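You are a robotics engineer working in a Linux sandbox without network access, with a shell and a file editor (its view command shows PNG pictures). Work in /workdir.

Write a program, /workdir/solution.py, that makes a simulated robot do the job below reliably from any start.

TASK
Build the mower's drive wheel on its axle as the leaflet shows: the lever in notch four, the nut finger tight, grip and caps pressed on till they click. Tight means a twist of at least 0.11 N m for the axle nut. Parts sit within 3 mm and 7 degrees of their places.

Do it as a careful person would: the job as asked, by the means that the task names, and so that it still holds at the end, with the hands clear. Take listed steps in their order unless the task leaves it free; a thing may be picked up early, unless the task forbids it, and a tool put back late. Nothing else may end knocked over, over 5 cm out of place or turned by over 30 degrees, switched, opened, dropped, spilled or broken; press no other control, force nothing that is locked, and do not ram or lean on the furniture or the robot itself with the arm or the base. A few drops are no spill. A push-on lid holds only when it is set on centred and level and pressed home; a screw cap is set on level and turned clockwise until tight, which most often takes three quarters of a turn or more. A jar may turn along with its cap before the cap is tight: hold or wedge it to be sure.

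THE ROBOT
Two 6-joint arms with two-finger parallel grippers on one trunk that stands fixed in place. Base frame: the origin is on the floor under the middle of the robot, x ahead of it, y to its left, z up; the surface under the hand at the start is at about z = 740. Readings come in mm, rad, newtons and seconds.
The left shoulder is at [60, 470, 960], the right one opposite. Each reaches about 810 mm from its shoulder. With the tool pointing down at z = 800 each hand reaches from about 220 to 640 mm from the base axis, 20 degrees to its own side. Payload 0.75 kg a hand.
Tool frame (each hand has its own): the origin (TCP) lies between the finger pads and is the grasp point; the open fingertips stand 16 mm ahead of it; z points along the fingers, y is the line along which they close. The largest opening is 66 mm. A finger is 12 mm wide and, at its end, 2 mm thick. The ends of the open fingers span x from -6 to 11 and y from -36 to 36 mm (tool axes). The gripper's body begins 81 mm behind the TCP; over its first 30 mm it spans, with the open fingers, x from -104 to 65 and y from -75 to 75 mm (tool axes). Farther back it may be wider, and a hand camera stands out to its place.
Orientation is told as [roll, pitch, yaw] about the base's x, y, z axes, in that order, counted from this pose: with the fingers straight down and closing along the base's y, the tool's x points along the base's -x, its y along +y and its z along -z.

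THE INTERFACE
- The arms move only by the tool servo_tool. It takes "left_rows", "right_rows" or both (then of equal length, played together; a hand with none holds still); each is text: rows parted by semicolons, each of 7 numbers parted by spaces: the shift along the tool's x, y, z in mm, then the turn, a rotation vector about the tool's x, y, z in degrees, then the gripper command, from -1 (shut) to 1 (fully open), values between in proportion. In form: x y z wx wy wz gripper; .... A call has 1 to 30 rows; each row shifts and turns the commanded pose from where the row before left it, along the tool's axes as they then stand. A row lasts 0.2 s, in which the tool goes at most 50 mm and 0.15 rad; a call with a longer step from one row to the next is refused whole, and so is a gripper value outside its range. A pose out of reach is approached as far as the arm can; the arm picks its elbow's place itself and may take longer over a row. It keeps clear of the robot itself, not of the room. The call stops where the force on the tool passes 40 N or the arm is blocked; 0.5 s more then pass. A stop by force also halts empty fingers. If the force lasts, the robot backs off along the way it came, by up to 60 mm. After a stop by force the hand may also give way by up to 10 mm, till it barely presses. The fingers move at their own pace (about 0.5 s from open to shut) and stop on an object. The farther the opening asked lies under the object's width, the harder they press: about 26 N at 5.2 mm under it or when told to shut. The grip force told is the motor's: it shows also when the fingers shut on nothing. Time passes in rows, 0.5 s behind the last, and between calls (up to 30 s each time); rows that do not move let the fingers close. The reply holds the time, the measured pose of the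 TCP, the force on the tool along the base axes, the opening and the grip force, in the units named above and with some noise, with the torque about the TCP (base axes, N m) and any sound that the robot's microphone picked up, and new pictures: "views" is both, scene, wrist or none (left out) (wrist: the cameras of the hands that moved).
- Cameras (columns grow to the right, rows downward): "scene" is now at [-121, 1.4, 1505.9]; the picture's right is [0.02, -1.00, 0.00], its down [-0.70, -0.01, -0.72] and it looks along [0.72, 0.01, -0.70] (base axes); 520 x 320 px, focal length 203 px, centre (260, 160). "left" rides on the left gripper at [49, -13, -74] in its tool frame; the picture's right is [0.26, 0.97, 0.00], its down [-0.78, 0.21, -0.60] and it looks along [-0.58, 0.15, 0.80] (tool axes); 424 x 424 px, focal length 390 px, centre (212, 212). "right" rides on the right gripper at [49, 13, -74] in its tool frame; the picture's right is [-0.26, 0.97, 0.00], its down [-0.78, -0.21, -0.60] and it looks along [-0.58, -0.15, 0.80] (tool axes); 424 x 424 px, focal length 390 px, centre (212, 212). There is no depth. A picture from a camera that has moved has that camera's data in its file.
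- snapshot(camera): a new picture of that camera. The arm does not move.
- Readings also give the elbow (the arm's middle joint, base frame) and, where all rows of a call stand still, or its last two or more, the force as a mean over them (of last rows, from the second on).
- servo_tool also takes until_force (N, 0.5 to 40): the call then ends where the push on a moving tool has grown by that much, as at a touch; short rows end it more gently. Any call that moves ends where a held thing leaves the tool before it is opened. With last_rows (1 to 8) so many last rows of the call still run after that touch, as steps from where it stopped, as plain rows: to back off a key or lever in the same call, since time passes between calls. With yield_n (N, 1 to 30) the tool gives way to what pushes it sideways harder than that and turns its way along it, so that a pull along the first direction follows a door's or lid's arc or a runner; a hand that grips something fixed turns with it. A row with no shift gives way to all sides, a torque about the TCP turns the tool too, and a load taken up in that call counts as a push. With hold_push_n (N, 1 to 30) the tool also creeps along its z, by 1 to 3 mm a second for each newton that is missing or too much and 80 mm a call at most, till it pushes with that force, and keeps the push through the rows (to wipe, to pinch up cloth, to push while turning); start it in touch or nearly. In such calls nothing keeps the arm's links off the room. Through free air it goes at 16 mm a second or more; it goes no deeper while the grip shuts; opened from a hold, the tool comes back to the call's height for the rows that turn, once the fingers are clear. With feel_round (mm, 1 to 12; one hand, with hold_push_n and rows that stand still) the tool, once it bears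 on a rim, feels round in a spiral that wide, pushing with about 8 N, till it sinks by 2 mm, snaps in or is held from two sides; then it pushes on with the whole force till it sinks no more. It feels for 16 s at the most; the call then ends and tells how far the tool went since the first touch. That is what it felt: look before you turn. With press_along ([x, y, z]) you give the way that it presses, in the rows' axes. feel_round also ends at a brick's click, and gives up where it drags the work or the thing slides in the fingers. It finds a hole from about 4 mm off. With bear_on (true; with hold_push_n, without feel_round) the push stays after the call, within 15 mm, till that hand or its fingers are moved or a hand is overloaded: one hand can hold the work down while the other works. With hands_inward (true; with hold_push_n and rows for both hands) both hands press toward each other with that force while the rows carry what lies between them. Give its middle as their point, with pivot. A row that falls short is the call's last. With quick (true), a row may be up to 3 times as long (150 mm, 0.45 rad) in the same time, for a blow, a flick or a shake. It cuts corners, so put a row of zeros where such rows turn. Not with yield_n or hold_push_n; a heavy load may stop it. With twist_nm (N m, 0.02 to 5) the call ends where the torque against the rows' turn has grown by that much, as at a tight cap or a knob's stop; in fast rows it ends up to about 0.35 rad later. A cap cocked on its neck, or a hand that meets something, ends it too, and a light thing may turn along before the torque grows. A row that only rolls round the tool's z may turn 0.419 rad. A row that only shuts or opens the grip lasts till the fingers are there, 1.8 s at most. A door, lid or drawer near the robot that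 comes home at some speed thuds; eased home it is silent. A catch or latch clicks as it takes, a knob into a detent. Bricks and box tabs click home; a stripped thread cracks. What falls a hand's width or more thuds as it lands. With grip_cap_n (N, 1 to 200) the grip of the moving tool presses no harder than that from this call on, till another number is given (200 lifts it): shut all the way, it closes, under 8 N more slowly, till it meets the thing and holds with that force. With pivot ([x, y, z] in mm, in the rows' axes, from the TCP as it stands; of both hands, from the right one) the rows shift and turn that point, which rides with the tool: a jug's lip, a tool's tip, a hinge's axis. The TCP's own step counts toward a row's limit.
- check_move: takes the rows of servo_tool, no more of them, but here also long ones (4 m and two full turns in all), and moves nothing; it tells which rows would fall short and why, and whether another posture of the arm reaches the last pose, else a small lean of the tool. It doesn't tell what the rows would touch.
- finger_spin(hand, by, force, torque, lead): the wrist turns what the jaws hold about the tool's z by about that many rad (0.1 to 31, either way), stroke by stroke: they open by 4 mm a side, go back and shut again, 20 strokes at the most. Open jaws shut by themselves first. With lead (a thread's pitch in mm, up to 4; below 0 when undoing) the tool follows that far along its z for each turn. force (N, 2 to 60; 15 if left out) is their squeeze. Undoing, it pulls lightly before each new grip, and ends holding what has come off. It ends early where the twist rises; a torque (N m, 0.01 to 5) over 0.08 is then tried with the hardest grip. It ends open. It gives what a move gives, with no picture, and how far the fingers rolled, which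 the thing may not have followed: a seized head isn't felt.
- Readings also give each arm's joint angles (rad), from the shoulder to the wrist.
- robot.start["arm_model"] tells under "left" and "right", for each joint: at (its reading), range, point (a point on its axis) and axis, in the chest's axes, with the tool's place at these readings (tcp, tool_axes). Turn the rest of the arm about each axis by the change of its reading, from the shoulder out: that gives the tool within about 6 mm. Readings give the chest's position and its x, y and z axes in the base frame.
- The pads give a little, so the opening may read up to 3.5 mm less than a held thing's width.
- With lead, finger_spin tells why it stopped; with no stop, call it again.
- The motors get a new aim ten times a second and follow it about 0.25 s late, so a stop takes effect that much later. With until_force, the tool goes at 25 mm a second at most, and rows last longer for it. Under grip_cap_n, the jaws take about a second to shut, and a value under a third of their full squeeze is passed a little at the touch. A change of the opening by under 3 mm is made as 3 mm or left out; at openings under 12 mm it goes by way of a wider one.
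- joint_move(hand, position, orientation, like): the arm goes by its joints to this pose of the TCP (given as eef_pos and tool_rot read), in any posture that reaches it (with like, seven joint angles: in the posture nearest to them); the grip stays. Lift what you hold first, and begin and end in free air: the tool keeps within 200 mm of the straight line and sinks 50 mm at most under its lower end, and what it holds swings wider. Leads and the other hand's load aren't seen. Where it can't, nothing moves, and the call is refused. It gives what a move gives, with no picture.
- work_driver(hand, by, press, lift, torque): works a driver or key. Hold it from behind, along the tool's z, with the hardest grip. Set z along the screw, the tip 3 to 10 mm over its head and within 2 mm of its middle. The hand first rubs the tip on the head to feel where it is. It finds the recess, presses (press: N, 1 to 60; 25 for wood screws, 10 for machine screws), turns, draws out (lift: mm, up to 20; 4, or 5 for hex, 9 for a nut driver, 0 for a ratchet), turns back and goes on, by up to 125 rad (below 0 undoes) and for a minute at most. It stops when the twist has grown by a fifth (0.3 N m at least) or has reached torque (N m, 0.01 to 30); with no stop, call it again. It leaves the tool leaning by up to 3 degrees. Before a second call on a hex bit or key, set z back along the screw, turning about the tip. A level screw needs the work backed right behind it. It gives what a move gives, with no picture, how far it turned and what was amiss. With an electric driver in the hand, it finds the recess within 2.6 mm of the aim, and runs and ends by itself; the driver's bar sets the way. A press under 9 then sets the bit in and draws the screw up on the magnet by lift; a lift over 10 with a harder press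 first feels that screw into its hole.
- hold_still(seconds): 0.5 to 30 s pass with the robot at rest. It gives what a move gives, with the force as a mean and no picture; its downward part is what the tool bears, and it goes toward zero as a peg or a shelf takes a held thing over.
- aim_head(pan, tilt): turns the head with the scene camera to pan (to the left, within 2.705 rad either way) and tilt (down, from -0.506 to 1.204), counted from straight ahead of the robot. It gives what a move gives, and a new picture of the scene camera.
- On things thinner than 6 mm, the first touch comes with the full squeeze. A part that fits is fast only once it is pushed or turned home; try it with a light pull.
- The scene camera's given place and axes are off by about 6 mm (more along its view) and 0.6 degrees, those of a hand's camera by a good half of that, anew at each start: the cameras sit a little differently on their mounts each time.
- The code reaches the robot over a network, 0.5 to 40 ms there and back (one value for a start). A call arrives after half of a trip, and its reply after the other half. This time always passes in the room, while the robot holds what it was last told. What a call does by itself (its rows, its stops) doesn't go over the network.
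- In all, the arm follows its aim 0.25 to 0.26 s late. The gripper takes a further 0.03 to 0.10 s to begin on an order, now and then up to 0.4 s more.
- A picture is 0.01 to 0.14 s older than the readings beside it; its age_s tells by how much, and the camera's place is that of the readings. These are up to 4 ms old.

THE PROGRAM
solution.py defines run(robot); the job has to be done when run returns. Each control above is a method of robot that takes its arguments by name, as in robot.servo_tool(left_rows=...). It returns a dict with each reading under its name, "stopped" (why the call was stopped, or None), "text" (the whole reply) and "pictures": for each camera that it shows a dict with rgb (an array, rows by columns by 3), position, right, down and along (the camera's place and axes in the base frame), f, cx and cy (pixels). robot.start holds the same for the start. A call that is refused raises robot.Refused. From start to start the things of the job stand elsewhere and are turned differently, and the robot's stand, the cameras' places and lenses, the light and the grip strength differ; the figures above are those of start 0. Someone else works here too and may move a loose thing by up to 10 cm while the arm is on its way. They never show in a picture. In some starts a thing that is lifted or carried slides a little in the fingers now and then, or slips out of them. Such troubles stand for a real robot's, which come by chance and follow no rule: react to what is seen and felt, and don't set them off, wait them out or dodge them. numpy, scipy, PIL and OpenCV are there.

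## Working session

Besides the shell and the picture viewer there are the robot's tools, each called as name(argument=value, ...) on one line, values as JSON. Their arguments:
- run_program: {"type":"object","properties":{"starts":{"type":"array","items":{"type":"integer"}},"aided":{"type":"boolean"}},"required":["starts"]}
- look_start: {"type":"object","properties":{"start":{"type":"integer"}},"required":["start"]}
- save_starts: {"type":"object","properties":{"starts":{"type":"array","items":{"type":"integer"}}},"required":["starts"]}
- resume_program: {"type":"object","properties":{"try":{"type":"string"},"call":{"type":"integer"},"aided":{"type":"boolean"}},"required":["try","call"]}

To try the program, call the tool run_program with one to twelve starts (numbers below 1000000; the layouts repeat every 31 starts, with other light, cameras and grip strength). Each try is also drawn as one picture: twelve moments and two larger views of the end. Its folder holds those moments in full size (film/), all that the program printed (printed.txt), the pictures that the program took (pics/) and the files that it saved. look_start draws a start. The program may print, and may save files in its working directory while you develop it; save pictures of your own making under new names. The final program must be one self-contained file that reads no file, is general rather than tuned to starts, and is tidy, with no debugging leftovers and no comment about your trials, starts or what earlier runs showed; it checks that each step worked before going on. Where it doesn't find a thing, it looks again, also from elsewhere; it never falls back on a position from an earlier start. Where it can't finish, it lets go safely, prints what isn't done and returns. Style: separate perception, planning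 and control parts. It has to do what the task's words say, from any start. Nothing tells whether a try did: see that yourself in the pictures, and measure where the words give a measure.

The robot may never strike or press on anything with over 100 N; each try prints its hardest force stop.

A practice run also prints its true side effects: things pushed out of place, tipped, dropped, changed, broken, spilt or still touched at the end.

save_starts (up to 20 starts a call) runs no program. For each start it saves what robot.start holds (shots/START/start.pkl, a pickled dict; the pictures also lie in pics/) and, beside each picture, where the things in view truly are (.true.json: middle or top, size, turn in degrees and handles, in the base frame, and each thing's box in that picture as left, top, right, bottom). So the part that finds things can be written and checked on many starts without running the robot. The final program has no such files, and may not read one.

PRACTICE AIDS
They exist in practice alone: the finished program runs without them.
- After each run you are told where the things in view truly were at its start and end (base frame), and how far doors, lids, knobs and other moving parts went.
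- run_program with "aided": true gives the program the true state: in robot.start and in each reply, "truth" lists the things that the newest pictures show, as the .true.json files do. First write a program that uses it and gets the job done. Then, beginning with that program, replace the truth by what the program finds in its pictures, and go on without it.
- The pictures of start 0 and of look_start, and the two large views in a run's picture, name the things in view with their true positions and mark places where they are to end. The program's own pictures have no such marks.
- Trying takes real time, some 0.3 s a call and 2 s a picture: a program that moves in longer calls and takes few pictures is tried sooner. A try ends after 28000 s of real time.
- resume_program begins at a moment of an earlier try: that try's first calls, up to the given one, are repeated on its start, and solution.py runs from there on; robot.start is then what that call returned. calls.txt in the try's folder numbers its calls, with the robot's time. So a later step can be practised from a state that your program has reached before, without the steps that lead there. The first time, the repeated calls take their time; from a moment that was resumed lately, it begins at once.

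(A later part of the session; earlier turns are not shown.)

```bash
cd /workdir && cat src/45_grasp.py
```

```text
def lookouts(gauge, obstacles):
    """Postures from which to search the table, with their cameras' poses."""
    bearing, out, turn, lean = grid(np.radians(np.arange(-80, 81, 10)), np.arange(200, 561, 60),
                                    np.radians([-60, -30, 0, 30, 60]), np.radians([-30, -15, 0]))
    places = gauge.linkage.shoulder * (1, 1, 0) + np.c_[out * np.cos(bearing), out * np.sin(bearing), 0 * out + TABLE + 215]
    poses = pose(places, tool_axes(bearing + turn, lean))
    q = gauge.linkage.joints(poses)
    good = in_reach(q) & (abs(places[:, 1]) < 620)
    good[good] = clearance(poses[good], *hand_points(OPENING), obstacles) > 20
    return q[good], poses[good] @ gauge.mount


class SearchPlan:
    """Chooses one view after another, each the one that shows most of what is still unseen.

    When all has been seen, a new round begins from other postures.
    """

    def __init__(self, gauges, cells, worth, obstacles):
        self.cells, self.worth, self.round = cells, worth, 0
        self.unseen = np.ones(len(cells), bool)
        self.options = [(side, q, camera) for side, gauge in zip(HANDS, gauges)
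                        for q, camera in zip(*lookouts(gauge, obstacles))]
        self.sides = np.array([side for side, _, _ in self.options])
        self.postures = np.array([q for _, q, _ in self.options])
        sights = {side: gauge.open_hand() for side, gauge in zip(HANDS, gauges)}
        self.shows = np.array([in_good_sight(camera, sights[side], cells) for side, _, camera in self.options])

    def left(self):  #D
        return self.round, int(self.unseen.sum())  #D

    def gain(self, view):
        return (in_good_sight(view.camera, view, self.cells) & self.unseen) @ self.worth

    def tick_off(self, view):
        self.unseen &= ~in_good_sight(view.camera, view, self.cells)

    def next_view(self, side, joints):
        gains = self.shows @ (self.worth * self.unseen)
        if gains.max() < 2.5 * self.worth.min():
            self.round += 1
            self.unseen[:] = True
            gains = self.shows @ self.worth
        if self.round > 1:
            return None
        way = np.where(self.sides == side, abs((self.postures - joints) * JOINT_ARMS).max(1), 1500 if side else 0)
        best = int(np.argmax(gains / (1 + way / 1200 + 0.1 * strain(self.postures))))
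        self.shows[(self.sides == self.sides[best]) & (abs(self.postures - self.postures[best]).max(1) < 0.3)] = False
        return self.options[best][:2]


# ====================================================================== planning: grasps and moves

GRASP_TURNS, GRASP_LEANS = np.radians(np.arange(0, 360, 15)), np.radians(np.arange(-180, 180, 7.5))
FINGER_GAP = 6.0
SET_DOWN_COST = 4.0


def fingertip(lean):
    """The point of the fingers' ends that is laid on a part's axis, and how far above their lowest corner it is."""
    sine = np.sin(lean)
    aside, back = 3.0 * np.clip(sine / 0.45, -1, 1), 4.0 * np.clip((abs(sine) - 0.7) / 0.3, 0, 1)
    return np.stack([3.15 + aside, 0 * sine, 16.3 - back], -1), (5.05 - abs(aside)) * abs(sine)


def grasp(kind, turn, lean):
    """The tool's pose in the frame of the part that it holds."""
    tip, above = fingertip(lean)
    height = kind.height / 2 + (kind.low + above - kind.height / 2) * np.clip(2 * np.cos(lean), -1, 1)
    return pose(np.stack([kind.at + 0 * height, 0 * height, height], -1), tool_axes(turn, lean)) @ pose(-tip)


def pose_costs(linkage, tools, opening, obstacles, lift, lenient=False):
    """What it costs to stand at each tool pose and to rise from it by `lift`; infinite where that can't be done.

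    Plans keep some reserve, which is given up (`lenient`) as a last resort, or once the part is in the fingers.
    """
    costs = np.full(tools.shape[:-2], np.inf)
    low, high = linkage.joints(tools), linkage.joints(shifted(tools, lift * UP))
    reserve = 0.0 if lenient else 1.0
    good = in_reach(low, reserve) & in_reach(high, reserve) & (abs(low - high).max(-1) < 1.1 - 0.2 * reserve)
    good &= (abs(tools[..., 2, 1]) < 0.25 - 0.13 * reserve) & (tools[..., 2, 2] < -0.36 - 0.14 * reserve)
    if good.any():
        points, room = hand_points(opening)
        tight = clearance(tools[good], points, room, obstacles)
        wide = clearance(tools[good], points[room > 3], room[room > 3], obstacles)
        cramped = sum(cost * (clearance(tools[good], *finger_points(opening, spare), obstacles) < 0)
                      for spare, cost in ((2, 4), (4, 1.5), (7, 0.4)))
        lean, slant = np.arccos(-tools[good][:, 2, 2]), np.arccos(-tools[good][:, 2, :3] @ unit((-46, 0, 88)))
        costs[good] = np.where(tight > 2.5 * reserve - 2.5, np.maximum(strain(low[good]), strain(high[good])) * 0.5 + 2 * lean ** 2
                               + 0.4 * slant ** 2 + np.maximum(0, 1 - wide / 10) + cramped + np.maximum(0, -tight), np.inf)
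    return costs


@dataclass(eq=False)
class Station:
    """A pose of a part. For each arm and grasp: the cost of holding it there, and that of taking it up from there."""
    hold: Kind
    pose: np.ndarray
    holding: np.ndarray
    taking: np.ndarray
    rest: Rest = None


def held_out(linkage, tools):
    """How far from the shoulder the weight of the hand and its load hangs."""
    return np.linalg.norm((tools[..., :3, 3] - 80 * tools[..., :3, 2] - linkage.shoulder)[..., :2], axis=-1)


def station(linkages, hold, T, obstacles, lift, rest=None):
    """The wheel is so heavy that an arm which is stretched far can still lower it, but no longer lift it."""
    turn, lean = np.meshgrid(GRASP_TURNS, GRASP_LEANS, indexing="ij")
    tools = shifted(T @ grasp(hold, turn, lean), max(0, 0.3 - hold.low) * UP * (T[2, 3] < TABLE + 1))
    costs = np.min([[pose_costs(linkage, tools, hold.width + 2 * FINGER_GAP, obstacles, lift, lenient) + 9 * lenient
                     for linkage in linkages] for lenient in ([False] if rest else [False, True])], axis=0)
    out = np.array([held_out(linkage, tools) for linkage in linkages]) * (hold is WHEEL)
    taking = costs + np.interp(out, (555, 585, 600, 650), (0, 1, 5, 60))
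    if hold.sides:
        taking[:, abs(wrap(GRASP_TURNS, TURN / hold.sides)) > 0.01] = np.inf
    return Station(hold, T, costs + np.interp(out, (570, 610, 680), (0, 1, 10)), taking, rest)


def link(source, target):
    """The cost of the best single carry between two stations, with its arm and grasp."""
    total = source.taking + (target.holding if source.hold.keyed else target.holding.min(1, keepdims=True))
    best = np.unravel_index(np.argmin(total), total.shape)
    return total[best], best


@dataclass
class Move:
    """One carry of a part: to its seat, or, with a `rest`, to a place on the table from which it is taken anew."""
    cost: float
    side: str
    hold: Kind
    frame: np.ndarray         # the part as it is to be built in, in the frame in which it was seen
    grasp: np.ndarray
    target: np.ndarray
    rest: Rest = None


def free_places(bench, rest, obstacles, count):
    """Poses for a part on free table, spread over the stretch where the arms work. A wide one may overhang a little."""
    middle = rest.bulk[len(rest.bulk) // 2].at
    outline = footprint(rest.bulk, 14, 12.0)
    borne = np.linalg.norm(outline[:, :2] - middle, axis=1) < 75
    known = cKDTree(bench.cells[bench.is_table, :2])
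    cells = bench.cells[bench.is_table & (abs(bench.cells[:, 1]) < 480) & (bench.cells[:, 0] < 660)]
    turns = np.arange(8) * TURN / 8 if rest.period == TURN else np.zeros(1)
    poses = (pose(cells[:, None], turn_z(turns)) @ pose((*-middle, 0))).reshape(-1, 4, 4)
    placed, middles = carry(poses, outline), np.repeat(cells, len(turns), axis=0)
    room = np.min([bulk.gaps(placed).min(-1) for bulk in obstacles], axis=0)
    on_table = (known.query(placed[:, borne, :2])[0] < bench.CELL).all(-1)
    for_fingers = max(10, 64 - rest.bulk[0].radius)
    worth, chosen = np.where(on_table & (room > 0), np.minimum(room, for_fingers), -np.inf), []
    for side in np.resize((0, 0, -1, 0, 0, 1) if count > 12 else (0, -1, 1), count):
        best = np.argmax(worth - 0.2 * np.linalg.norm(middles - (380, 260 * side, TABLE), axis=1))
        away = np.linalg.norm(middles - middles[best], axis=1)
        chosen += list(poses[(away < 1) & np.isfinite(worth)])
        worth[away < 55] = -np.inf
    return chosen


def sources_of(linkages, part, hold, obstacles):
    """The stations at which a part can be taken as it lies; a grasp that has failed on it costs more."""
    frames = [np.eye(4)] + [pose(hold.height * UP, turn_x(math.pi))] * (hold.reversible and part.lying)
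    sources = [station(linkages, hold, part.pose @ frame, obstacles, 40) for frame in frames]
    for source in sources:
        axes = source.pose[:3, :3] @ tool_axes(*np.meshgrid(GRASP_TURNS, GRASP_LEANS, indexing="ij"))
        for side, failed in part.failed_grasps:
            source.taking[HANDS.index(side)] += 3 * ((axes * failed).sum((-1, -2)) > 2.75)
    return sources


def gap_to(part, bulks):
    outline = carry(part.mark.pose, footprint(part.rest.bulk, 0, 8.0))
    return min(bulk.gaps(outline).min() for bulk in bulks)


def next_move(linkages, bench, part, step, keep_off=()):
    """The first carry of the cheapest way to bring a part to its seat; None if there is none.

    With `keep_off`, the way leads by a place on the table that is clear of those bulks.
    The wheel needs so much room that its way may lead by a place from which other parts have to be cleared.
    """
    kind = part.kind
    movable = [other for other in bench.parts if kind is WHEEL and other is not part and not other.rest.stays]
    others = bench.obstacles(part, *movable) + (part.bulk if part.rest.stays else []) + list(keep_off)

    def stop_at(hold, rest, T):
        own = [bulk.placed(T) for bulk in rest.bulk]
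        stop = station(linkages, hold, T @ rest.frame, others + own, 40, rest)
        stop.holding += 1.5 * sum(gap_to(other, own) < 20 for other in movable)
        return stop

    seat = shifted(bench.fixture.pose @ bench.seat(step), step.short * UP)
    goal = station(linkages, kind, seat, others + [bulk.placed(seat) for bulk in kind.bulk], step.depth - step.short + 16)
    holds = [kind] + [LEVER_BY_POST] * (kind is LEVER)
    sources = [source for hold in holds for source in sources_of(linkages, part, hold, bench.obstacles())]
    ways = [(*link(source, goal), source, goal) for source in sources if source.hold is kind and not keep_off]
    if all(way[0] > SET_DOWN_COST + 2 for way in ways):
        stops = [{hold: stop_at(hold, rest, T) for hold in holds}
                 for rest in [upright(kind)] + [on_side(kind)] * part.lying
                 for T in free_places(bench, rest, others, 9 if rest.period == TURN else 24)]
        onward = [link(stop[kind], goal)[0] for stop in stops]
        ready = [(stops[i], onward[i]) for i in np.argsort(onward)[:10]]
        for stop, cost in zip(stops, onward):
            cost = min(cost, *(link(stop[hold], then[hold])[0] + SET_DOWN_COST + last
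                               for then, last in ready for hold in holds))
            for source in sources:
                first, how = link(source, stop[source.hold])
                ways.append((first + SET_DOWN_COST + cost, how, source, stop[source.hold]))
    ways = [way for way in ways if np.isfinite(way[0])]
    if not ways:
        return None
    cost, (arm, turn, lean), source, target = min(ways, key=lambda way: way[0])
    return Move(cost, HANDS[arm], source.hold, inverse(part.pose) @ source.pose,
                grasp(source.hold, GRASP_TURNS[turn], GRASP_LEANS[lean]), target.pose, target.rest)


def in_the_way(linkages, bench, part, coming):
    """Whether some bulks that are to come would cover a part, or make it hard to take."""
    gap = gap_to(part, coming)
    if not 8 < gap < 90:
        return gap <= 8
    now, then = (station(linkages, part.kind, part.pose, bench.obstacles() + more, 40).taking.min()
                 for more in ([], coming))
    return then > now + 2


def best_turn(linkage, kind, target, held, obstacles, lift):
    """The target pose of a held part, turned about its own axis to suit the arm; None if no turn does."""
    turns = np.zeros(1) if kind.keyed else np.radians(np.arange(0, 360, 5))
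    targets = target @ pose(R=turn_z(turns))
    own = [bulk.placed(target) for bulk in kind.bulk] if target[2, 2] > 0.9 else []
    costs = pose_costs(linkage, shifted(targets @ inverse(held), 2 * UP), kind.width + FINGER_GAP, obstacles + own, lift,
                       lenient=True)
    return targets[np.argmin(costs)] if np.isfinite(costs.min()) else None


def spare_place(linkage, bench, rest, held):
    """A free place on the table where an arm can put what it holds; None if there is none."""
    obstacles = bench.obstacles()
    places = (best_turn(linkage, rest.kind, T @ rest.frame, held, obstacles, 25)
              for T in free_places(bench, rest, obstacles, 24))
    return next((place for place in places if place is not None), None)


def second_grasp(linkages, bench, step, tried):
    """The arm's side and the tool's pose to take a part anew on its shaft, across the directions that were tried."""
    T = levelled(bench.fixture.pose @ bench.built[step])
    costs = station(linkages, step.kind, T, bench.obstacles(), 30).taking
    for closing in tried:
        costs = costs + 2.5 * ((T[:3, :3] @ turn_z(GRASP_TURNS))[..., 1] @ closing)[:, None] ** 2
    arm, turn, lean = np.unravel_index(np.argmin(costs), costs.shape)
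    if np.isinf(costs[arm, turn, lean]):
        return None
    return HANDS[arm], T @ grasp(step.kind, GRASP_TURNS[turn], GRASP_LEANS[lean])


def tamping_pose(linkages, bench, step, busy):
    """The arm's side, the tool's axes and the point of its fingertips with which to press a part home.

    Upright fingers keep a part level. One that is cocked is righted by a finger on its high side.
    """
    T = bench.fixture.pose @ bench.built[step]
    top = carry(bench.fixture.pose @ bench.seat(step), (step.kind.height + 3) * UP)
    turn, lean = grid(GRASP_TURNS, np.radians(np.r_[-50:-10:5, -10:10:2.5, 10:51:5]))
    tips = np.c_[3.15 + 4.2 * np.clip(np.sin(lean) / 0.15, -1, 1), 0 * lean, 16.3 + 0 * lean]
    tools = pose(top, tool_axes(turn, lean)) @ pose(-tips)
    wish = (8 if step.tamp and step.tight else 3) * abs(lean) + 0.5 * (abs(lean) > 0.01)
    if step.tamp:
        across = np.cross(unit(T[:3, 2] * (1, 1, 0)), UP)
        wish += np.interp(tilt_of(T), (0.03, 0.1), (0, 6)) * (tools[:, :3, 1] @ across) ** 2
    for lenient in (False, True):
        costs = np.array([pose_costs(linkage, tools, step.kind.width + 8 if step.tamp else 0, bench.obstacles(step),
                                     step.depth + 10, lenient) + wish + 0.8 * (side != busy)
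                          for side, linkage in zip(HANDS, linkages)])
        arm, best = np.unravel_index(np.argmin(costs), costs.shape)
        if np.isfinite(costs[arm, best]):
            return HANDS[arm], tools[best, :3, :3], tips[best]
    return None


@dataclass
class Sweep:
    """How an arm turns the nut: with the tool leaning so much, and heading anywhere from `first` down to `last`."""
    side: str
    lean: float
    first: float
    last: float
    OPENING = NUT.width + 11


def best_sweep(linkages, bench, step, tried):
    """The most upright and widest sweep that an arm can make round the nut, other than those that were tried."""
    seat, options = carry(bench.fixture.pose, step.seat[:3, 3]), []
    for side, linkage in zip(HANDS, linkages):
        turns = linkage.bearing(seat) + np.radians(np.arange(180, -181, -5))
        for lean in np.radians(np.arange(-45, 46, 5)):
            tools = pose(seat, turn_z(turns)) @ grasp(NUT, 0.0, lean)
            costs = np.minimum(*(pose_costs(linkage, tools, Sweep.OPENING, bench.obstacles(), 25, lenient) + 4 * lenient
                                 for lenient in (False, True)))
            costs += 6 * abs(lean) + sum(3 for sweep in tried if sweep.side == side and abs(sweep.lean - lean) < 0.1)
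            for count in (14, 26, 38):
                worst = sliding_window_view(costs, count).max(-1)
                start = np.argmin(worst)
                options.append((worst[start] + 54 / count, Sweep(side, lean, turns[start], turns[start + count - 1])))
    cost, sweep = min(options, key=lambda option: option[0])
    return sweep if np.isfinite(cost) else None


def held_points(kind, held):
    """Points on a held part in the tool's frame."""
    under = footprint(kind.bulk, 0, 10.0)
    return carry(held, np.vstack([under, under[::3] + min(kind.height, kind.bulk[0].top) * UP]))
```

```bash
cd /workdir && cat src/35_bench.py src/60_scout.py
```

```text
# ====================================================================== perception: what is where

class Part:
    """A loose part."""

    def __init__(self, rest, T):
        self.kind, self.rest = rest.kind, rest
        self.mark = Mark(pose((*T[:2, 3], TABLE), turn_z(heading(T))))
        self.failed_grasps = []

    @property
    def pose(self):
        return self.mark.pose @ self.rest.frame

    @property
    def lying(self):
        return bool(self.rest.frame[2, 2] < 0.5)

    @property
    def middle(self):
        return carry(self.mark.pose, (0, 0, self.rest.level))

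    @property
    def bulk(self):
        return [bulk.placed(self.mark.pose) for bulk in self.rest.bulk]


class Bench:
    """The fixture with what is built on it, the loose parts, and the stretch of table known to be there.

    `built` holds, for each step whose part is on its shaft, that part's pose in the fixture's frame.
    """

    CELL = 20.0

    def __init__(self, gauges, fixture):
        self.survey = Survey(gauges)
        self.fixture = Mark(fixture, weights(15, 15, 0.1, 0.0005, 0.0005, 0.1))
        self.parts, self.stands, self.built = [], [], {}
        x, y = grid(np.arange(-210, 291, self.CELL), np.arange(-520, 521, self.CELL))
        cells = fixture[:3, 3] + np.c_[x, y, 0 * x]
        self.cells = cells[np.min([bulk.gaps(cells) for bulk in self.obstacles()], axis=0) > 0]
        self.is_table = np.zeros(len(self.cells), bool)

    def obstacles(self, *without):
        """The room that everything takes, but for some parts or steps."""
        frame = self.fixture.pose
        bulks = OWN_STAND + [bulk.placed(frame) for bulk in FIXTURE_BULK + SURROUNDINGS]
        bulks += [bulk.placed(frame @ T) for step, T in self.built.items() if step not in without
                  for bulk in step.kind.bulk]
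        return bulks + [bulk for part in self.parts + self.stands if part not in without for bulk in part.bulk]

    def assembly(self, *without):
        """The built parts as bodies that may hide something."""
        return [(step.kind.shape, self.fixture.pose @ T) for step, T in self.built.items() if step not in without]

    def bodies(self, without=None):
        return [(FIXTURE, self.fixture.pose), *self.assembly(without),
                *((part.rest.shape, part.mark.pose) for part in self.parts if part is not without
                  and part.kind.height > 30)]

    def missing(self):
        kinds = [step.kind for step in STEPS if step not in self.built]
        for part in self.parts:
            if part.kind in kinds:
                kinds.remove(part.kind)
        return kinds

    def seat(self, step):
        """A step's seat in the fixture's frame; the grip goes where the lever has truly come to lie."""
        if step.kind is GRIP:
            return pose((*carry(self.built[STEPS[0]], (LEVER_POST, 0, 0))[:2], step.seat[2, 3]))
        return step.seat

    def sight_fixture(self, view, at_work, in_hand=()):
        """The fixture's pose as this picture has it; once the wheel is home and hides it, the wheel tells."""
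        wheel = [step for step in self.built if step.kind is WHEEL and step is not at_work]
        shape = Shape(*FIXTURE.solids, *(Placed(WHEEL.shape, self.built[step]) for step in wheel))
        fit = fit_edges(view, shape, self.fixture.pose, weights(0.5, 0.5, 0.3, 0.002, 0.002, 0.003),
                        bodies=[*self.assembly(*wheel), *in_hand])
        note("  fixture", round(fit.support, 2), fit.count, offset(fit.pose, self.fixture.pose) * (1, 1, 1, 57, 57, 57))  #D
        return fit.pose if fit.support > 0.5 and fit.count > 60 else self.fixture.pose

    def note_table(self, view):
        self.is_table |= shows_table(view, self.cells)[0] & in_good_sight(view.camera, view, self.cells)

    def note(self, part, find):
        self.survey.add(find.view, part.mark, find.fit, min(80, 2 * part.kind.radius))

    def admit(self, find, others=()):
        part = Part(find.rest, find.fit.pose)
        self.parts.append(part)
        for other in {find, *others}:
            gap = offset(other.fit.pose, find.fit.pose)
            if other.rest is find.rest and norm(gap[:3]) < 5 and (abs(gap[5]) < 0.1 or not find.rest.period):
                self.note(part, other)
        self.is_table |= np.min([bulk.gaps(self.cells) for bulk in part.bulk], axis=0) < self.CELL
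        return part

    def remove(self, part, taken=False):
        self.parts.remove(part)
        if part.rest.stays and taken:
            self.stands.append(part)

    def confirm(self, part, view, reach=8):
        """Whether the picture shows the part where it was; if so, the picture refines its place."""
        find = examine(view, part.rest, part.mark.pose, reach, self.bodies(part), least_share=0.2)
        note('  confirm', round(find.fit.support, 2), round(find.score, 2), offset(find.fit.pose, part.mark.pose)[:3])  #D
        show(view, [(part.rest.shape, find.fit.pose)])  #D
        moved = offset(find.fit.pose, part.mark.pose)
        if find.score < np.interp(norm(moved[:3]), (2, 4), (FAINT, DOUBTFUL + 0.05)):
            return False
        if part.kind.keyed and abs(moved[5]) > 0.2:
            return False
        self.note(part, find)
        self.survey.solve()
        return True


def in_good_sight(camera, view, cells):
    """Which cells of the table a camera at this pose shows well, if its fingers stand as in `view`."""
    local = carry(inverse(camera), cells)
    depth, away = np.maximum(local[:, 2], 1), np.linalg.norm(local, axis=1)
    open_by = sample(view.openness, local[:, :2] / depth[:, None] * view.focal + view.centre)
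    return (open_by > 18 * view.focal / depth) & (away < 430) & (camera[2, 3] - TABLE > 0.64 * away)


def fit_held(view, kind, expected, bodies=()):
    """The pose of a part in the fingers; it may have slid, or tipped about the line on which they close."""
    frame = block_diag(*[view.tool[:3, :3]] * 2)
    prior = frame @ weights(1.2, 0.6, 1.2, 0.015, 0.03, 0.015) @ frame.T
    pivot = view.tool @ pose((3, 0, 14))
    own_turn = np.r_[0, 0, 0, expected[:3, 2]]
    if kind.period and kind is not NUT:
        prior -= 0.98 * np.outer(prior @ own_turn, prior @ own_turn) / (own_turn @ prior @ own_turn)
    best = fit_edges(view, kind.shape, expected, prior, bodies=bodies, reaches=(8, 5, 3, 2, 1.5))
    if best.support < SURE:
        for tip in np.radians([0, -8, 8, -18, 18, -30, 30]):
            start = seek(view, kind.shape, pivot @ pose(R=turn_y(tip)) @ inverse(pivot) @ expected, 30, bodies)
            fit = fit_edges(view, kind.shape, start, prior / 9, bodies=bodies)
            if fit.support > best.support + 0.04:
                best = fit
    return best


def fit_built(view, kind, seat, highest, bodies):
    """The pose of a part that is on its shaft, anywhere from its seat up to `highest` above it, level or cocked."""
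    turns = np.arange(4) * kind.period / 4 if kind.period and not kind.keyed else [0.0]
    rises, best = np.arange(0, highest + 1, 2.0), Fit(seat)
    level = [[shifted(seat, rise * UP) @ pose(R=turn_z(turn)) for turn in turns] for rise in rises]
    middle = pose(kind.height * UP * (0.9 if kind is WHEEL else 0.5))
    angles = [0.11] if kind.radius > 50 else [0.25] + [0.8] * (kind.height < 4)
    tilts = [middle @ pose(R=rotation((*axis, 0))) @ inverse(middle) for angle in angles for axis in arc(angle, 0, 315, 8)]
    cocked = [[shifted(seat, rise * UP) @ tilt for tilt in tilts] for rise in rises[1::2]]
    for groups, spread, handicap in ((level, 0.4, 0), (cocked, 1.2, 0.07)):
        prior = weights(spread, spread, 3, 0.06, 0.06, 0.1)
        for starts in groups:
            if best.support > SURE + 0.08 - handicap:
                break
            for start in starts:
                fit = fit_edges(view, kind.shape, start, prior, bodies=bodies,
                                reaches=(9, 6, 3, 1.5) if kind.radius > 50 and handicap else (4, 2.5, 1.5))
                if fit.support - handicap > best.support + 0.02:
                    best = replace(fit, support=fit.support - handicap)
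    return best


def fit_nut(view, T, bodies):
    """The pose of the nut, level on its thread at about T and turned any way."""
    fits = [fit_edges(view, NUT.shape, T @ pose(R=turn_z(turn)), weights(0.5, 0.5, 0.8, 0.003, 0.003, 0.2),
                      bodies=bodies) for turn in (0, FLAT / 3, -FLAT / 3)]
    return max(fits, key=lambda fit: fit.support)


# ====================================================================== control: looking round

class Scout:
    """Moves the cameras to find the fixture and the parts, and keeps the arms off each other."""

    def __init__(self, rig):
        self.rig, self.bench, self.busy = rig, None, None
        self.surveyed = False

    def obstacles(self, without=None):
        """Till the table has been searched, any spot of it may hold something as high as the axle."""
        unknown = [] if self.surveyed else [Block(oblong(0, 900, -900, 900), TABLE + AXLE_TOP)]
        return unknown + (self.bench.obstacles(without) if self.bench else [])

    def travel(self, arm, goal, load=np.zeros((0, 3)), picture=False):
        points, room = hand_points(max(arm.opening, arm.width))
        way = route(arm.linkage, arm.joints, goal, np.vstack([points, load]), np.r_[room, np.full(len(load), 3.0)],
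                    self.obstacles(), step=30 if len(load) else 40)
        if not arm.follow(way, picture=picture):
            raise Trouble(f"the {arm.side} arm was stopped on its way: {arm.stop}")

    def park(self, arm):
        self.travel(arm, arm.linkage.joints(pose(arm.linkage.shoulder + (200, 0, 10), tool_axes(0))))
        self.busy = None

    def use(self, side):
        """The arm of that side, with the other one out of its way."""
        if self.busy not in (None, side):
            self.park(self.rig.arms[self.busy])
        self.busy = side
        return self.rig.arms.get(side)

    def look_from(self, side, q):
        arm = self.use(side)
        if arm.opening < OPENING and clearance(arm.tool[None], *hand_points(OPENING), self.obstacles())[0] < 3:
            self.travel(arm, q)
        arm.opening = OPENING
        self.travel(arm, q, picture=True)
        return arm.view()

    def look_at(self, target, slant=0.7, other_than=()):
        """A close view of a point, about `slant` off plumb, from none of the places given."""
        options = []
        for side, arm in self.rig.arms.items():
            q, slants, distances = viewpoints(arm.gauge, target, (150, 185, 220), self.obstacles())
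            costs = (3 * abs(slants - slant) + distances / 150 + 0.5 * strain(q) + (side != self.busy)
                     + abs((q - arm.joints) * JOINT_ARMS).max(1) / 400 * (side == self.busy))
            for eye in other_than:
                costs += 3 * (np.linalg.norm((arm.linkage.tool(q) @ arm.gauge.mount)[:, :3, 3] - eye, axis=1) < 110)
            options += [(costs.min(), side, q[np.argmin(costs)])] if len(q) else []
        if not options:
            raise Trouble("no camera can be brought to look at the work")
        return self.look_from(*min(options, key=lambda option: option[0])[1:])

    def inspect(self, step, least):
        """Notes how a step's part sits on its shaft, or that no picture bears it out there by more than `least`."""
        bench, kind, eyes = self.bench, step.kind, []
        seat, best = bench.seat(step), (least, None)
        bench.built.setdefault(step, seat)
        spot = (95, 0, LEVER_THICKNESS) if kind is LEVER else (0, 0, kind.height)
        for _ in range(3):
            view = self.look_at(carry(bench.fixture.pose @ seat, spot), other_than=eyes)
            eyes.append(view.eye)
            fixture, bodies = bench.sight_fixture(view, step), bench.bodies(step)
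            fit = fit_built(view, kind, fixture @ seat, step.depth + 2, bodies)
            score = fit.support + seal_evidence(view, kind, fit.pose, bodies)
            note("  built", kind.name, round(fit.support, 2), round(score, 2), fit.count, offset(fit.pose, fixture @ seat) * (1, 1, 1, 57, 57, 57))  #D
            show(view, [(kind.shape, fit.pose), (FIXTURE, fixture)])  #D
            truth(self.rig, kind.name)  #D
            keep('built', view, step, fixture @ seat, bench, self.rig)  #D
            if score > best[0]:
                best = score, inverse(fixture) @ fit.pose
            if best[0] > SURE:
                break
        if best[1] is None:
            del bench.built[step]
        else:
            bench.built[step] = best[1]

    def find_fixture(self):
        for arm in self.rig.arms.values():
            arm.sync()
            self.park(arm)
        for pan, tilt in ((0, 0.85), (0.3, 0.7), (-0.3, 0.7), (0, 1.05)):
            found = spot_fixture(View(self.rig.call("aim_head", pan=pan, tilt=tilt)["pictures"]["scene"]))
            if found is not None:
                self.bench = Bench([arm.gauge for arm in self.rig.arms.values()], found)
                return
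        raise Trouble("the fixture with the axle is nowhere to be seen")

    def calibrate(self, side):
        """Learns an arm's errors from pictures of the fixture, taken in postures that differ widely."""
        gauge, bench, views = self.rig.arms[side].gauge, self.bench, []
        q, slant, distance = viewpoints(gauge, carry(bench.fixture.pose, (15, 0, 30)), (240, 280, 320), self.obstacles())
        first = q[np.argmin(slant + 0.2 * strain(q) + 0.3 * abs(q[:, 5]) - distance / 100)]
        for count in (8, 5):
            for posture in spread_out(q[slant < max(0.95, slant.min() + 0.3)], first, count):
                view = self.look_from(side, posture)
                fit = fit_fixture(view, bench.fixture.pose, 90 if not views else 45 if len(views) < 4 else 16)
                note("  fixture", side, round(fit.support, 2), offset(fit.pose, bench.fixture.pose)[:3])  #D
                if fit.support > 0.55:
                    bench.survey.add(view, bench.fixture, fit, 200)
                    bench.survey.solve()
                    views.append(view)
            if len(views) >= 7:
                return views
            first = q[np.argmin(slant + 0.5 * abs(abs(q[:, 5]) - 0.8))]
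        raise Trouble(f"the {side} hand's camera does not make out the fixture")

    def look_closer(self, find, finds):
        """Takes a close view of a doubtful find; returns it, and the finds that still stand."""
        eyes = [other.view.eye for other in finds if find.is_like(other)]
        view = self.look_at(carry(find.fit.pose, (0, 0, find.rest.level)), 0.3, eyes)
        closer = examine(view, find.rest, find.fit.pose, 14, least_share=0.3)
        note("  closer", find.rest.kind.name, round(find.score, 2), round(closer.score, 2))  #D
        if closer.score > FAINT + 0.05:
            return view, finds + [closer]
        return view, [other for other in finds if not find.is_like(other)]

    def hunt(self, views=(), near=None):
        """Searches the table for the parts that are not located; `near` is where to begin."""
        bench = self.bench
        wanted = bench.missing()
        rests = [rest for rest in LAID_OUT if rest.kind in wanted] if near is None else ways_to_lie(wanted)
        taken = bench.obstacles()
        worth = np.ones(len(bench.cells)) if near is None else 1 / (1 + (np.linalg.norm(bench.cells - near, axis=1) / 70) ** 4)
        plan = SearchPlan([arm.gauge for arm in self.rig.arms.values()], bench.cells, worth, self.obstacles())
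        finds, views, chosen, checked = [], list(views), [], []
        for _ in range(60):
            doubtful = [find for find in chosen if find.score < SURE and sum(map(find.is_like, checked)) < 2]
            if len(chosen) == len(wanted) and not doubtful:
                break
            if views:
                view = views.pop()
                view.place()
                if plan.gain(view) < 0.02 * worth.sum():
                    continue
            elif doubtful and (len(chosen) == len(wanted) or plan.round):
                view, finds = self.look_closer(doubtful[0], finds)
                checked.append(doubtful[0])
            else:
                choice = plan.next_view(self.busy, self.rig.arms[self.busy or "left"].joints)
                if choice is None:
                    break
                view = self.look_from(*choice)
            plan.tick_off(view)
            bench.note_table(view)
            finds += search(view, rests)
            chosen = best_finds(finds, wanted, taken)
            note("  hunt", len(chosen), "of", len(wanted), "left", plan.left())  #D
        for find in chosen:
            part = bench.admit(find, finds)
            note("  found", part.kind.name, round(find.score, 2), part.middle, round(math.degrees(heading(part.mark.pose))))  #D
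        bench.survey.solve(3)
        self.surveyed = True
```

```bash
cd /workdir && cat src/50_arm.py src/40_plan.py
```

```text
# ====================================================================== control: the arms

class Trouble(Exception):
    """A step did not work out; the message says what was seen or felt."""


def read_pose(reading, side):
    roll, pitch, yaw = reading[side + "_tool_rot"]
    return pose(reading[side + "_eef_pos"], turn_z(yaw) @ turn_y(pitch) @ turn_x(roll) @ turn_y(math.pi))


class Arm:
    """One arm. Poses are true ones: the readings corrected by the gauge.

    The joints sag and stop short of their aim, so each aim is led by a margin, which is refined as the arm moves.
    They are also soft, so a force is made by aiming beyond where they stand.
    """

    # Per joint: a fixed share, and a share for each mm by which the hand's weight hangs out from the joint.
    SAG = np.array([[0, -2, 6.5, 0, 0, 0], [0, 0.054, 0, 0.052, 0.063, 0]]) / 1000
    SLACK = np.array([[2.6, 5.9, 7.5, 2.3, 3.4, 3.5], [0, 0.028, 0, 0.03, 0.009, 0]]) / 1000
    STIFFNESS = np.array([140, 245, 340, 72, 180, 50]) * 1000.0

    def __init__(self, rig, side):
        self.rig, self.side = rig, side
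        start = rig.reading
        self.linkage = Linkage(start["arm_model"][side], np.array(start["chest position"]))
        self.aim = read_pose(start, side)
        self.gauge = Gauge(self.linkage, self.aim, start["pictures"][side])
        self.learnt = np.zeros((2, 6))
        self.way = np.zeros(6)
        self.opening, self.stop = OPENING, None

    @property
    def read_joints(self):
        return self.linkage.joints(read_pose(self.rig.reading, self.side))

    @property
    def joints(self):
        return self.read_joints + self.gauge.trim

    @property
    def tool(self):
        return self.linkage.tool(self.joints)

    @property
    def width(self):
        return float(self.rig.reading[self.side + "_gripper_width"])

    @property
    def load(self):
        """How hard the tool presses down."""
        reading = self.rig.reading
        return float((reading.get(self.side + "_mean force") or reading[self.side + "_contact_force"])[2])

    def view(self):
        """What the hand's camera shows now."""
        if self.side not in self.rig.reading.get("pictures", {}):
            self.play([], 1, picture=True)
        return HandView(self.rig.reading["pictures"][self.side], self.gauge, self.read_joints, self.width)

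    def margins(self, q, way):
        """How far the aim has to lead each joint that goes down (-1), up (1) or is to bear no force (0)."""
        overhang = -self.linkage.rates(q, carry(self.linkage.tool(q), (0, 0, -110)))[2]
        slack = self.SLACK[0] + self.SLACK[1] * abs(overhang) + (self.learnt[1] - self.learnt[0]) / 2
        return self.learnt.mean(0) - self.SAG[0] - self.SAG[1] * overhang + way * slack

    def sync(self):
        """Aims the arm at where it stands; needed wherever the rows sent so far don't tell its aim."""
        self.aim = self.linkage.tool(self.read_joints + self.margins(self.joints, 0))
        self.way = np.zeros(6)
        R = self.aim[:3, :3] @ turn_y(math.pi)
        angles = [math.atan2(R[2, 1], R[2, 2]), -math.asin(R[2, 0]), math.atan2(R[1, 0], R[0, 0])]
        before, n = self.tool, _N[0]  #D
        with suppress(self.rig.robot.Refused):
            self.rig.call("joint_move", hand=self.side, position=self.aim[:3, 3].tolist(), orientation=angles,
                          like=list(self.rig.reading[self.side + "_joint angles"]))
        note("    sync", "REFUSED" if n == _N[0] else "", offset(self.tool, before)[:3])  #D

    def send(self, aims, **options):
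        rows = []
        for aim in aims:
            step = inverse(self.aim) @ aim
            numbers = np.r_[step[:3, 3], np.degrees(rotvec(step[:3, :3])), 2 * self.opening / OPENING - 1]
            rows.append(" ".join(f"{n:.4f}" for n in numbers))
            self.aim = aim
        self.stop = self.rig.call("servo_tool", **{self.side + "_rows": ";".join(rows)}, **options)["stopped"]
        if self.stop or "feel_round" in options:
            self.sync()
        return not self.stop

    def play(self, aims, rest=0, picture=False, **options):
        """Sends the aims as rows, then `rest` rows that stand still. True unless the robot stopped the move."""
        steps, last = [], self.aim
        for aim in aims:
            step = offset(aim, last)
            count = max(1, math.ceil(max(norm(step[:3]) / 48, norm(step[3:]) / 0.145)))
            steps += [nudged(last, step * (i + 1) / count) for i in range(count)]
            last = aim
        steps += [last] * rest
        for first in range(0, len(steps), 30):
            views = {"views": "wrist"} if picture and first + 30 >= len(steps) else {}
            if not self.send(steps[first:first + 30], **views, **options):
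                return False
        return True

    def follow(self, goals, free=True, picture=False, **options):
        """Takes the joints through the goals. In free air the margins are refined by where they end."""
        start = reached = self.joints
        aims, margin = [], self.linkage.joints(self.aim) - self.read_joints
        for goal in goals:
            moves = abs(goal - reached) > 0.0009
            self.way = np.where(moves, np.sign(goal - reached), self.way)
            reached = np.where(moves, goal, reached)
            margin = np.where(moves | (self.way == 0), self.margins(reached, self.way), margin)
            aims.append(self.linkage.tool(reached - self.gauge.trim + margin))
        if not self.play(aims, 2 if picture else 1, picture, **options):
            return False
        MOVES.append((self.side, self.linkage.joints(self.aim), self.read_joints, self.way.copy(), reached - start, reached - self.joints, free, _N[0]))  #D
        if free:
            miss = np.clip(reached - self.joints, -0.012, 0.012) * (reached != start)
            self.learnt += miss * np.array([np.where(self.way < 0, 0.35, 0.1), np.where(self.way > 0, 0.35, 0.1)])
            self.learnt = np.clip(self.learnt, -0.02, 0.02)
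        return True

    def slide(self, goal, step=12.0, **options):
        return self.follow(straight_line(self.linkage, self.tool, goal, step), **options)

    def dip_to(self, point, height):
        """The shift that a point of the tool would make if the shoulder joint alone took it to that height."""
        place = carry(self.tool, point)
        way = self.linkage.rates(self.joints, place)[:3, 1]
        return way * (height - place[2]) / way[2]

    def line_up(self, point, target, tolerance, turn=None, rounds=6):
        """Brings a point of the tool onto the line along which it will dip to the target.

        This is left to the wrist, whose joints move in the finest steps. `turn` tells how far the tool is
        yet to turn about the vertical.
        """
        height, gain, last = carry(self.tool, point)[2], 1.0, math.inf
        for _ in range(rounds):
            place = carry(self.tool, point)
            miss = np.r_[target - place - self.dip_to(point, target[2]), 0, 0, turn() if turn else 0]
            note("    line up", miss[:2], miss[5] * 57, place[2] - height)  #D
            if place[2] < height - 2.5:
                self.dip(point, height - 0.5)
                continue
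            if norm(miss[:2]) < tolerance and abs(miss[5]) < 0.006:
                break
            gain, last = gain * (0.6 if norm(miss[:2]) > max(last, tolerance) else 1), norm(miss[:2])
            rates = self.linkage.rates(self.joints, place)
            care = weights(0.2, 0.2, 1.5, 0.01, 0.01, 0.002 if turn else 0.01)
            coarse = max(0.0004, 0.0003 * norm(miss) ** 2)
            change = gain * np.linalg.solve(rates.T @ care @ rates + weights(coarse, coarse, coarse, 0.03, 0.03, 0.03),
                                            rates.T @ care @ miss)
            if self.load > 9 or not self.follow([self.joints + change * 0.5, self.joints + change]):
                break

    def dip(self, point, height, **options):
        """Takes a point of the tool to a height by the shoulder joint alone: its way is then exact, however it jerks."""
        place = carry(self.tool, point)
        angle = (height - place[2]) / self.linkage.rates(self.joints, place)[2, 1]
        shares = eased(abs(height - place[2]), 3.0)
        return self.follow(self.joints + np.outer(shares, (0, angle, 0, 0, 0, 0)), **options)

    def feel(self, width, force=4.0):
        """Sinks straight down till the tool bears, feels round for a way on, and sinks till it bears again."""
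        lower = self.linkage.joints(shifted(self.tool, -25 * UP)) - self.gauge.trim
        down = unit(self.linkage.tool(lower)[:3, 3] - self.linkage.tool(self.read_joints)[:3, 3]) @ self.aim[:3, :3]
        self.send([self.aim] * 3, hold_push_n=force, feel_round=width, press_along=down.tolist())

    def push(self, point, force, move=np.zeros(6), rows=5, rest=2):
        """Leans on what a point of the tool touches, with about this force beyond the friction.

        The joints are also urged by `move`; the shoulder, which does most of the work, is urged in any case.
        """
        give = self.linkage.rates(self.joints, carry(self.tool, point))[:3].T @ force / self.STIFFNESS
        way = np.clip(np.where(np.arange(6) == 1, give + move, move) / 0.004, -1, 1)
        goal = self.read_joints + move + give + self.margins(self.joints, way)
        self.way = np.zeros(6)
        return self.play(self.linkage.tool(np.linspace(self.linkage.joints(self.aim), goal, rows + 1)[1:]), rest)

    def press(self, tool, point, force, done=lambda: False, along=-UP):
        """Presses down harder and harder, keeping to the plumb line through the pose `tool`.

        It ends when `done` says so, or when the tool sinks no more under this force.
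        """
        asked, sunk = 0.0, 0.0
        for _ in range(22):
            if done() or (self.load > force - 2.5 or asked > 1.2 * force) and sunk < 0.4:
                break
            asked += np.clip(0.8 * (force - self.load), 0, 6 if sunk < 1.5 else 1)
            before = carry(self.tool, point)[2]
            lower = shifted(tool, (before - np.clip(sunk + 1, 1, 5) - carry(tool, point)[2]) * UP)
            pressed = self.push(point, asked * along, self.linkage.joints(lower, LEAST_BEND) - self.joints, rows=4, rest=3)
            sunk = before - carry(self.tool, point)[2]
            PUSHES.append((self.side, self.linkage.joints(self.aim) - self.read_joints - self.margins(self.joints, 0), self.read_joints, self.rig.reading, asked, pressed))  #D
            note("    press", round(asked), carry(self.tool, point) - np.r_[carry(tool, point)[:2], TABLE], offset(self.tool, tool)[3:] * 57, np.array(self.rig.reading[self.side + "_contact_force"]), self.load, self.rig.clicks)  #D
            if not pressed:
                break

    def relax(self):
        """Takes all push off the tool, leaving it where it is."""
        for _ in range(2):
            start = self.joints
            self.push((0, 0, 0), np.zeros(3), rows=3, rest=0)
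            if abs(self.joints - start).max() < 0.004:
                break

    def set_opening(self, opening):
        self.opening = float(np.clip(opening, 0, OPENING))
        self.play([], 2)


class Rig:
    """The robot with its newest reading."""

    def __init__(self, robot):
        self.robot, self.reading = robot, robot.start
        self.arms = {side: Arm(self, side) for side in HANDS}
        self.clicks = 0

    def call(self, name, **arguments):
        self.reading = getattr(self.robot, name)(**arguments)
        self.clicks += bool(re.search("heard:.*(snap|click)", self.reading["text"]))
        return self.reading


# ====================================================================== planning: room and reach

LEAST_BEND = 0.2
JOINT_LOW = np.array([-2.1, -1.3, LEAST_BEND + 0.21, -2.4, 0.2, -3.0])
JOINT_HIGH = np.array([2.1, 1.205, 2.85, 2.4, 2.15, 3.0])
JOINT_RESERVE = np.array([0.1, 0.065, 0.15, 0.2, 0.1, 0.15])
JOINT_ARMS = np.array([600, 600, 500, 330, 330, 300])


def rim_points(x0, x1, y0, y1, z, spacing):
    corners = np.array(oblong(x0, x1, y0, y1), float)
    sides = [np.linspace(a, b, math.ceil(norm(b - a) / spacing), endpoint=False)
             for a, b in zip(corners, np.roll(corners, -1, 0))]
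    return np.c_[np.vstack(sides), np.full(sum(map(len, sides)), z)]


def hand_points(opening):
    """Points on the gripper in the tool's frame, and the room that each is to keep."""
    table = np.array(FINGER + ((-80, -25, 23.5, 7, 42),))[::-1]
    finger = np.vstack([rim_points(*(np.interp(z, table[:, 0], column) for column in table.T[1:]), z, spacing)
                        for z, spacing in ((16.3, 4), (11, 5), (4, 6), (-5, 8), (-16, 10), (-28, 12), (-40, 12),
                                           (-52, 12), (-66, 14), (-80, 14))]) + (0, opening / 2, 0)
    body = [rim_points(-35, 35, -75, 75, z, 16) for z in (-81, -120)]
    body += [rim_points(-104, -60, -24, 24, -81, 15), rim_points(-104, -60, -24, 24, -135, 24),
             rim_points(36, 65, -28, 28, -62, 15), rim_points(36, 65, -28, 28, -92, 28),
             rim_points(-40, 40, -40, 40, -200, 40)]
    points = np.vstack([finger, finger * (1, -1, 1), *body])
    return points, np.interp(-points[:, 2], (-16.3, 0, 40, 80), (0, 1.5, 4, 7))


def finger_points(opening, spare):
    """Points that lie `spare` outside the fingers' ends, and the room that each is to keep."""
    table = np.array(FINGER)[::-1]
    rims = []
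    for z in (16.3, 8, -4):
        x0, x1, y0, y1 = (np.interp(z, table[:, 0], column) for column in table.T[1:])
        rims.append(rim_points(x0 - spare, x1 + spare, y0, y1 + spare, z - 0.6 * spare, 5))
    finger = np.vstack(rims) + (0, opening / 2, 0)
    return np.vstack([finger, finger * (1, -1, 1)]), np.zeros(2 * len(finger))


def clearance(poses, points, room, obstacles):
    """For each pose, the least gap of the points to the table and the obstacles, less the room they keep."""
    placed = carry(poses, points)
    least = (placed[..., 2] - TABLE - room).min(-1)
    low, high = placed.reshape(-1, 3).min(0) - 30, placed.reshape(-1, 3).max(0) + 30
    for thing in obstacles:
        if thing.top > low[2] and np.all((thing.at > low[:2] - thing.radius) & (thing.at < high[:2] + thing.radius)):
            least = np.minimum(least, (thing.gaps(placed) - room).min(-1))
    return least


def in_reach(q, reserve=1.0):
    return ((q > JOINT_LOW + reserve * JOINT_RESERVE) & (q < JOINT_HIGH - reserve * JOINT_RESERVE)).all(-1)


def strain(q):
    """How awkward a posture is: a stretched elbow, a straight wrist, joints near their ends."""
    return (np.maximum(0, 0.9 - q[..., 2]) * 3 + np.maximum(0, 0.6 - q[..., 4]) * 3
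            + np.maximum(0, abs(q[..., 5]) - 2.2) + 0.15 * abs(q[..., 3]))


def viewpoints(gauge, target, distances, obstacles):
    """Postures whose camera sees the target between the open fingers, and how far off plumb each looks at it."""
    turn, lean, distance = grid(np.radians(np.arange(-150, 151, 15)), np.radians(np.arange(-35, 41, 7.5)), distances)
    R = tool_axes(gauge.linkage.bearing(target) + turn, lean)
    eye = gauge.mount[:3, 3]
    sight = unit((0, 0, 8) - eye)
    poses = pose(target - R @ eye - R @ sight * distance[:, None], R)
    q = gauge.linkage.joints(poses)
    good = in_reach(q)
    if good.any():
        good[good] = clearance(poses[good], *hand_points(OPENING), obstacles) > 12
    return q[good], np.arccos(-(R @ sight)[good, 2]), distance[good]


def spread_out(postures, first, count):
    """Postures as unlike each other as can be, in an order that keeps the way short."""
    chosen = [first]
    while len(chosen) < count:
        apart = np.linalg.norm((postures[:, None] - np.array(chosen)) * (2, 2, 2, 1, 1.5, 0.7), axis=-1).min(1)
        chosen.append(postures[np.argmax(apart)])
    tour = [chosen.pop(0)]
    while chosen:
        tour.append(chosen.pop(int(np.argmin([abs((q - tour[-1]) * JOINT_ARMS).max() for q in chosen]))))
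    return tour


def eased(length, step):
    """Shares of a way, from rest to rest, with no step longer than `step`."""
    count = max(1, math.ceil(length / step))
    speeds = np.minimum(1, (np.minimum(np.arange(count + 2), np.arange(count + 2)[::-1]) + 1) / 2)
    return np.cumsum(speeds) / speeds.sum() if count > 1 else np.array([1.0])


def joint_line(start, goal, step):
    return start + (goal - start) * eased(abs((goal - start) * JOINT_ARMS).max(), step)[:, None]


def straight_line(linkage, start, goal, step):
    change = offset(goal, start)
    shares = eased(max(norm(change[:3]), norm(change[3:]) * 200), step)
    return linkage.joints(np.array([nudged(start, change * share) for share in shares]), LEAST_BEND)


def route(linkage, start, goal, points, room, obstacles, step=40.0):
    """Joint angles from one posture to another: straight up as far as needed, across, and straight down."""
    ends = linkage.tool(np.array([start, goal]))
    needed = min(14.0, clearance(ends, points, room, obstacles).min() - 2)
    far = norm(ends[1, :2, 3] - ends[0, :2, 3]) > 120
    least = np.maximum(0, TABLE + 58 - carry(ends, points)[..., 2].min(1)) * far
    for height in (0, *(TABLE + np.arange(50, 330, 25))):
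        rises = np.maximum(least, height - ends[:, 2, 3])
        if height and np.all(rises == least):
            continue
        over = shifted(ends, rises[:, None] * UP)
        across = linkage.joints(over, LEAST_BEND)
        if clearance(linkage.tool(joint_line(*across, 12)), points, room, obstacles).min() > needed:
            break
    legs = [straight_line(linkage, ends[0], over[0], step * 0.6)] if rises[0] > 1 else []
    legs.append(joint_line(*across, step))
    if rises[1] > 1:
        legs.append(straight_line(linkage, over[1], ends[1], step * 0.6))
    return np.vstack(legs)
```

```bash
cd /workdir && cat st && ./st 023_start4 "hub cap" | head -60 | cut -c1-220
```

```text
#!/bin/bash
# st RUN "from" "to" : notes of one step
./nt $1 | awk -v a="CHECKPOINT $2" 'index($0,"CHECKPOINT"){p=index($0,a)>0} p' | awk '/ true /{printf "  => %s t%s",$3,$5;next} {printf "\n%s",$0}' | sed 's/\[ /[/g; s/ \]/]/g; s/-0\. /0 /g; s/ 0\. / 0 /g'

 725 CHECKPOINT hub cap
 725 hub cap right cost 0.2 lean 7.0 via None
 732 lower [-0.4 0 -0.8] 1.4
 733 shut hub cap 44.9 off [-0.8 0 -1.1 -0.1 -0.5 0.2]
 735 held 0.85 344 44.9 [0.5 -0.1 -0.2 0 0.1 -0.]
 736 held 0.22 240 44.6 [-3.6 0.4 -2.4 0.5 -11. 0.1]
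 739 dipped 75 92.0 [-0.5 6.3 27.5 1.5 -0.8 0.2] [-7. -2. 23.] 44.6 1592.3  => 86.0 t64
 741 slid 90.9 [0.9 8. 26.4 1.9 -1.2 0.1] [-2.9 3.4 21.6] 44.4 1596.3  => 86.0 t70
 743 held 0.2 240 44.4 [-0.9 -0.5 -1.5 0.3 -10.3 0.1]
 745 dipped 75 89.0 [1.9 5.5 24.5 1. -1. 0.2] [-5. 0 23.7] 44.4 1603.0  => 86.0 t75
 747 slid 87.2 [4.4 7. 22.7 1.4 -1.7 0.] [2.4 7.7 20.5] 44.4 1606.6  => 88.0 t83
 750 sync [0.4 -1. 0.4]
 751 held 0.2 228 44.4 [-4.3 2.4 -2.2 0.2 -10.3 0.1]
 751 felt 86.6 [3.6 -3. 22.1 -0.6 -0.5 -0.2] [2.1 2.9 7.2] 44.4 1610.6  => 88.0 t86
 753 held 0.2 293 44.4 [9.1 3.6 -3.1 -1. 28.5 0.1]
 755 dipped 75 85.5 [5.3 -0.7 21. 0.4 -1.3 0.] [-2.8 -4.5 20.] 44.4 1617.1  => 90.0 t90
 757 slid 85.4 [5.6 0.1 20.9 0.6 -1.5 -0.] [-4.4 -7.3 20.5] 44.4 1620.3  => 90.0 t90
 760 sync [0.4 -0.3 0.4]
 761 held 0.27 320 44.4 [0.9 -3.2 -1.7 0.8 -5.6 0.2]
 761 felt 83.9 [5.7 -13.1 19.4 -1.1 1. -0.4] [-1.4 -0.5 1.1] 44.4 1629.3  => 88.0 t93
 763 held 0.26 322 44.4 [1. -2.9 -1.7 -0.1 -5.6 0.]
 765 dipped 75 84.5 [8.1 -5.8 20. 0.1 -1. -0.3] [-0.6 -7.5 21.5] 44.4 1636.0  => 89.0 t93
 767 slid 83.6 [10.1 -5.1 19.1 0.2 -1.5 -0.6] [6.2 -4.2 22.] 44.4 1639.3  => 89.0 t95
 770 sync [0.5 0.4 -0.1]
 771 held 0.26 319 44.4 [-3.7 -1.8 -0.7 -0.3 -7.5 -0.1]
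 771 felt 84.7 [1.8 5.9 20.2 -0.6 1. -0.6] [3.9 4.2 9.] 44.4 1648.6  => 90.0 t98
 773 held 0.27 325 44.4 [-3.6 -0.1 -0.7 0.8 -7.5 0.]
 775 dipped 75 84.7 [2.6 0.6 20.2 0.2 -0.9 0.2] [2.3 1. 23.5] 44.4 1654.7  => 90.0 t95
 777 slid 84.0 [3.3 1.7 19.5 1.1 -0.9 -0.1] [-0.7 0.7 23.9] 44.4 1657.7  => 90.0 t97
 779 STOP it sank and bears again, or is held from two sides
 780 sync [1.1 0.3 -0.2]
 781 held 0.25 311 44.4 [0.9 2.5 0.1 0.7 -5.4 0.2]
 781 felt 79.0 [5.1 -17. 14.5 -0.1 0.4 -0.8] [1.5 0.2 0.] 44.4 1674.4  => 86.0 t92
 783 held 0.2 334 44.4 [2.6 -4.2 -3.8 2.3 9.7 0.3]
 786 dipped 75 78.4 [10.6 -12.4 13.8 -2.1 -0.8 -1.4] [-0.1 -12.9 17.5] 44.4 1682.5  => 85.0 t115
 788 slid 78.1 [10.6 -11.2 13.6 -0.9 -1.4 -0.6] [7.9 -7.9 7.5] 44.4 1685.9  => 86.0 t115
 790 STOP it sank and bears again, or is held from two sides
 791 sync [0.4 0.4 -0.2]
 792 held 0.21 343 44.4 [-4.8 -1.1 -5.8 0 1.9 0.]
 792 felt 70.6 [7.8 -16.9 6.1 3.5 -0.2 -2.9] [0.6 -1.4 5.5] 44.4 1698.8  => 82.0 t126
 794 down 67.2 [5.7 -4.8 2.6 -0.6 -1. -0.2] [-5.3 -11.7 12.5] 44.2 1701.9  => 91.0 t168
 796 down 67.2 [3.7 -2.2 2.7 -0.3 -0.3 -0.1] [-2.5 -10.5 13.] 44.2 1703.7  => 92.0 t168
 798 wiggled 65.6 [-0.1 4.3 1.1 0.9 0.2 -0.1] [-4.8 -3.6 9.7] 43.9 1709.3  => 94.0 t178
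 815 tamp [-1.9 0.7 -9.2] 9.7 0.0 right lean 0
 816 press 6 [-1.7 0.8 93.4] [-0.1 0.7 -0.] [-4.5 -3.6 22.] 22.38 2
 817 press 12 [-1.7 0.8 93.2] [-0.2 0 -0.1] [-7.3 -4. 24.1] 26.51 2
 818 press 18 [-1.5 0.8 93.3] [0. 0.2 -0.1] [-8.4 -2.8 30.] 30.06 2
 819 press 22 [-1.5 0.8 93.2] [0. 0.2 -0.1] [-7.7 -4.5 33.8] 33.36 2
 819 tamped 56.1 64.0
 823 built hub cap 0.26 0.26 284 [0.1 0.2 7.2 1.6 -0.9 0.1]
 823 TRUTH [474.0, -86.0, 829.0] yaw 130.0 tilt 105 z 54.0
 824 built hub cap 0.23 0.23 307 [-0.1 0 9.8 0.3 -0.5 0.3]
 824 TRUTH [474.0, -86.0, 829.0] yaw 130.0 tilt 105 z 54.0
 825 built hub cap 0.23 0.23 197 [0.1 0.1 -0.9 0.8 2. 0.]
 825 TRUTH [474.0, -86.0, 829.0] yaw 130.0 tilt 105 z 54.0
 825 PRINT the hub cap does not show on its shaft
 826 built hub cap 0.24 0.24 284 [-0.1 -0.1 0 -1.4 0.3 0.]
 826 TRUTH [474.0, -86.0, 829.0] yaw 130.0 tilt 105 z 54.0
 827 built hub cap 0.29 0.29 237 [-0.1 0 0.2 1.2 -1.1 0.1]
```

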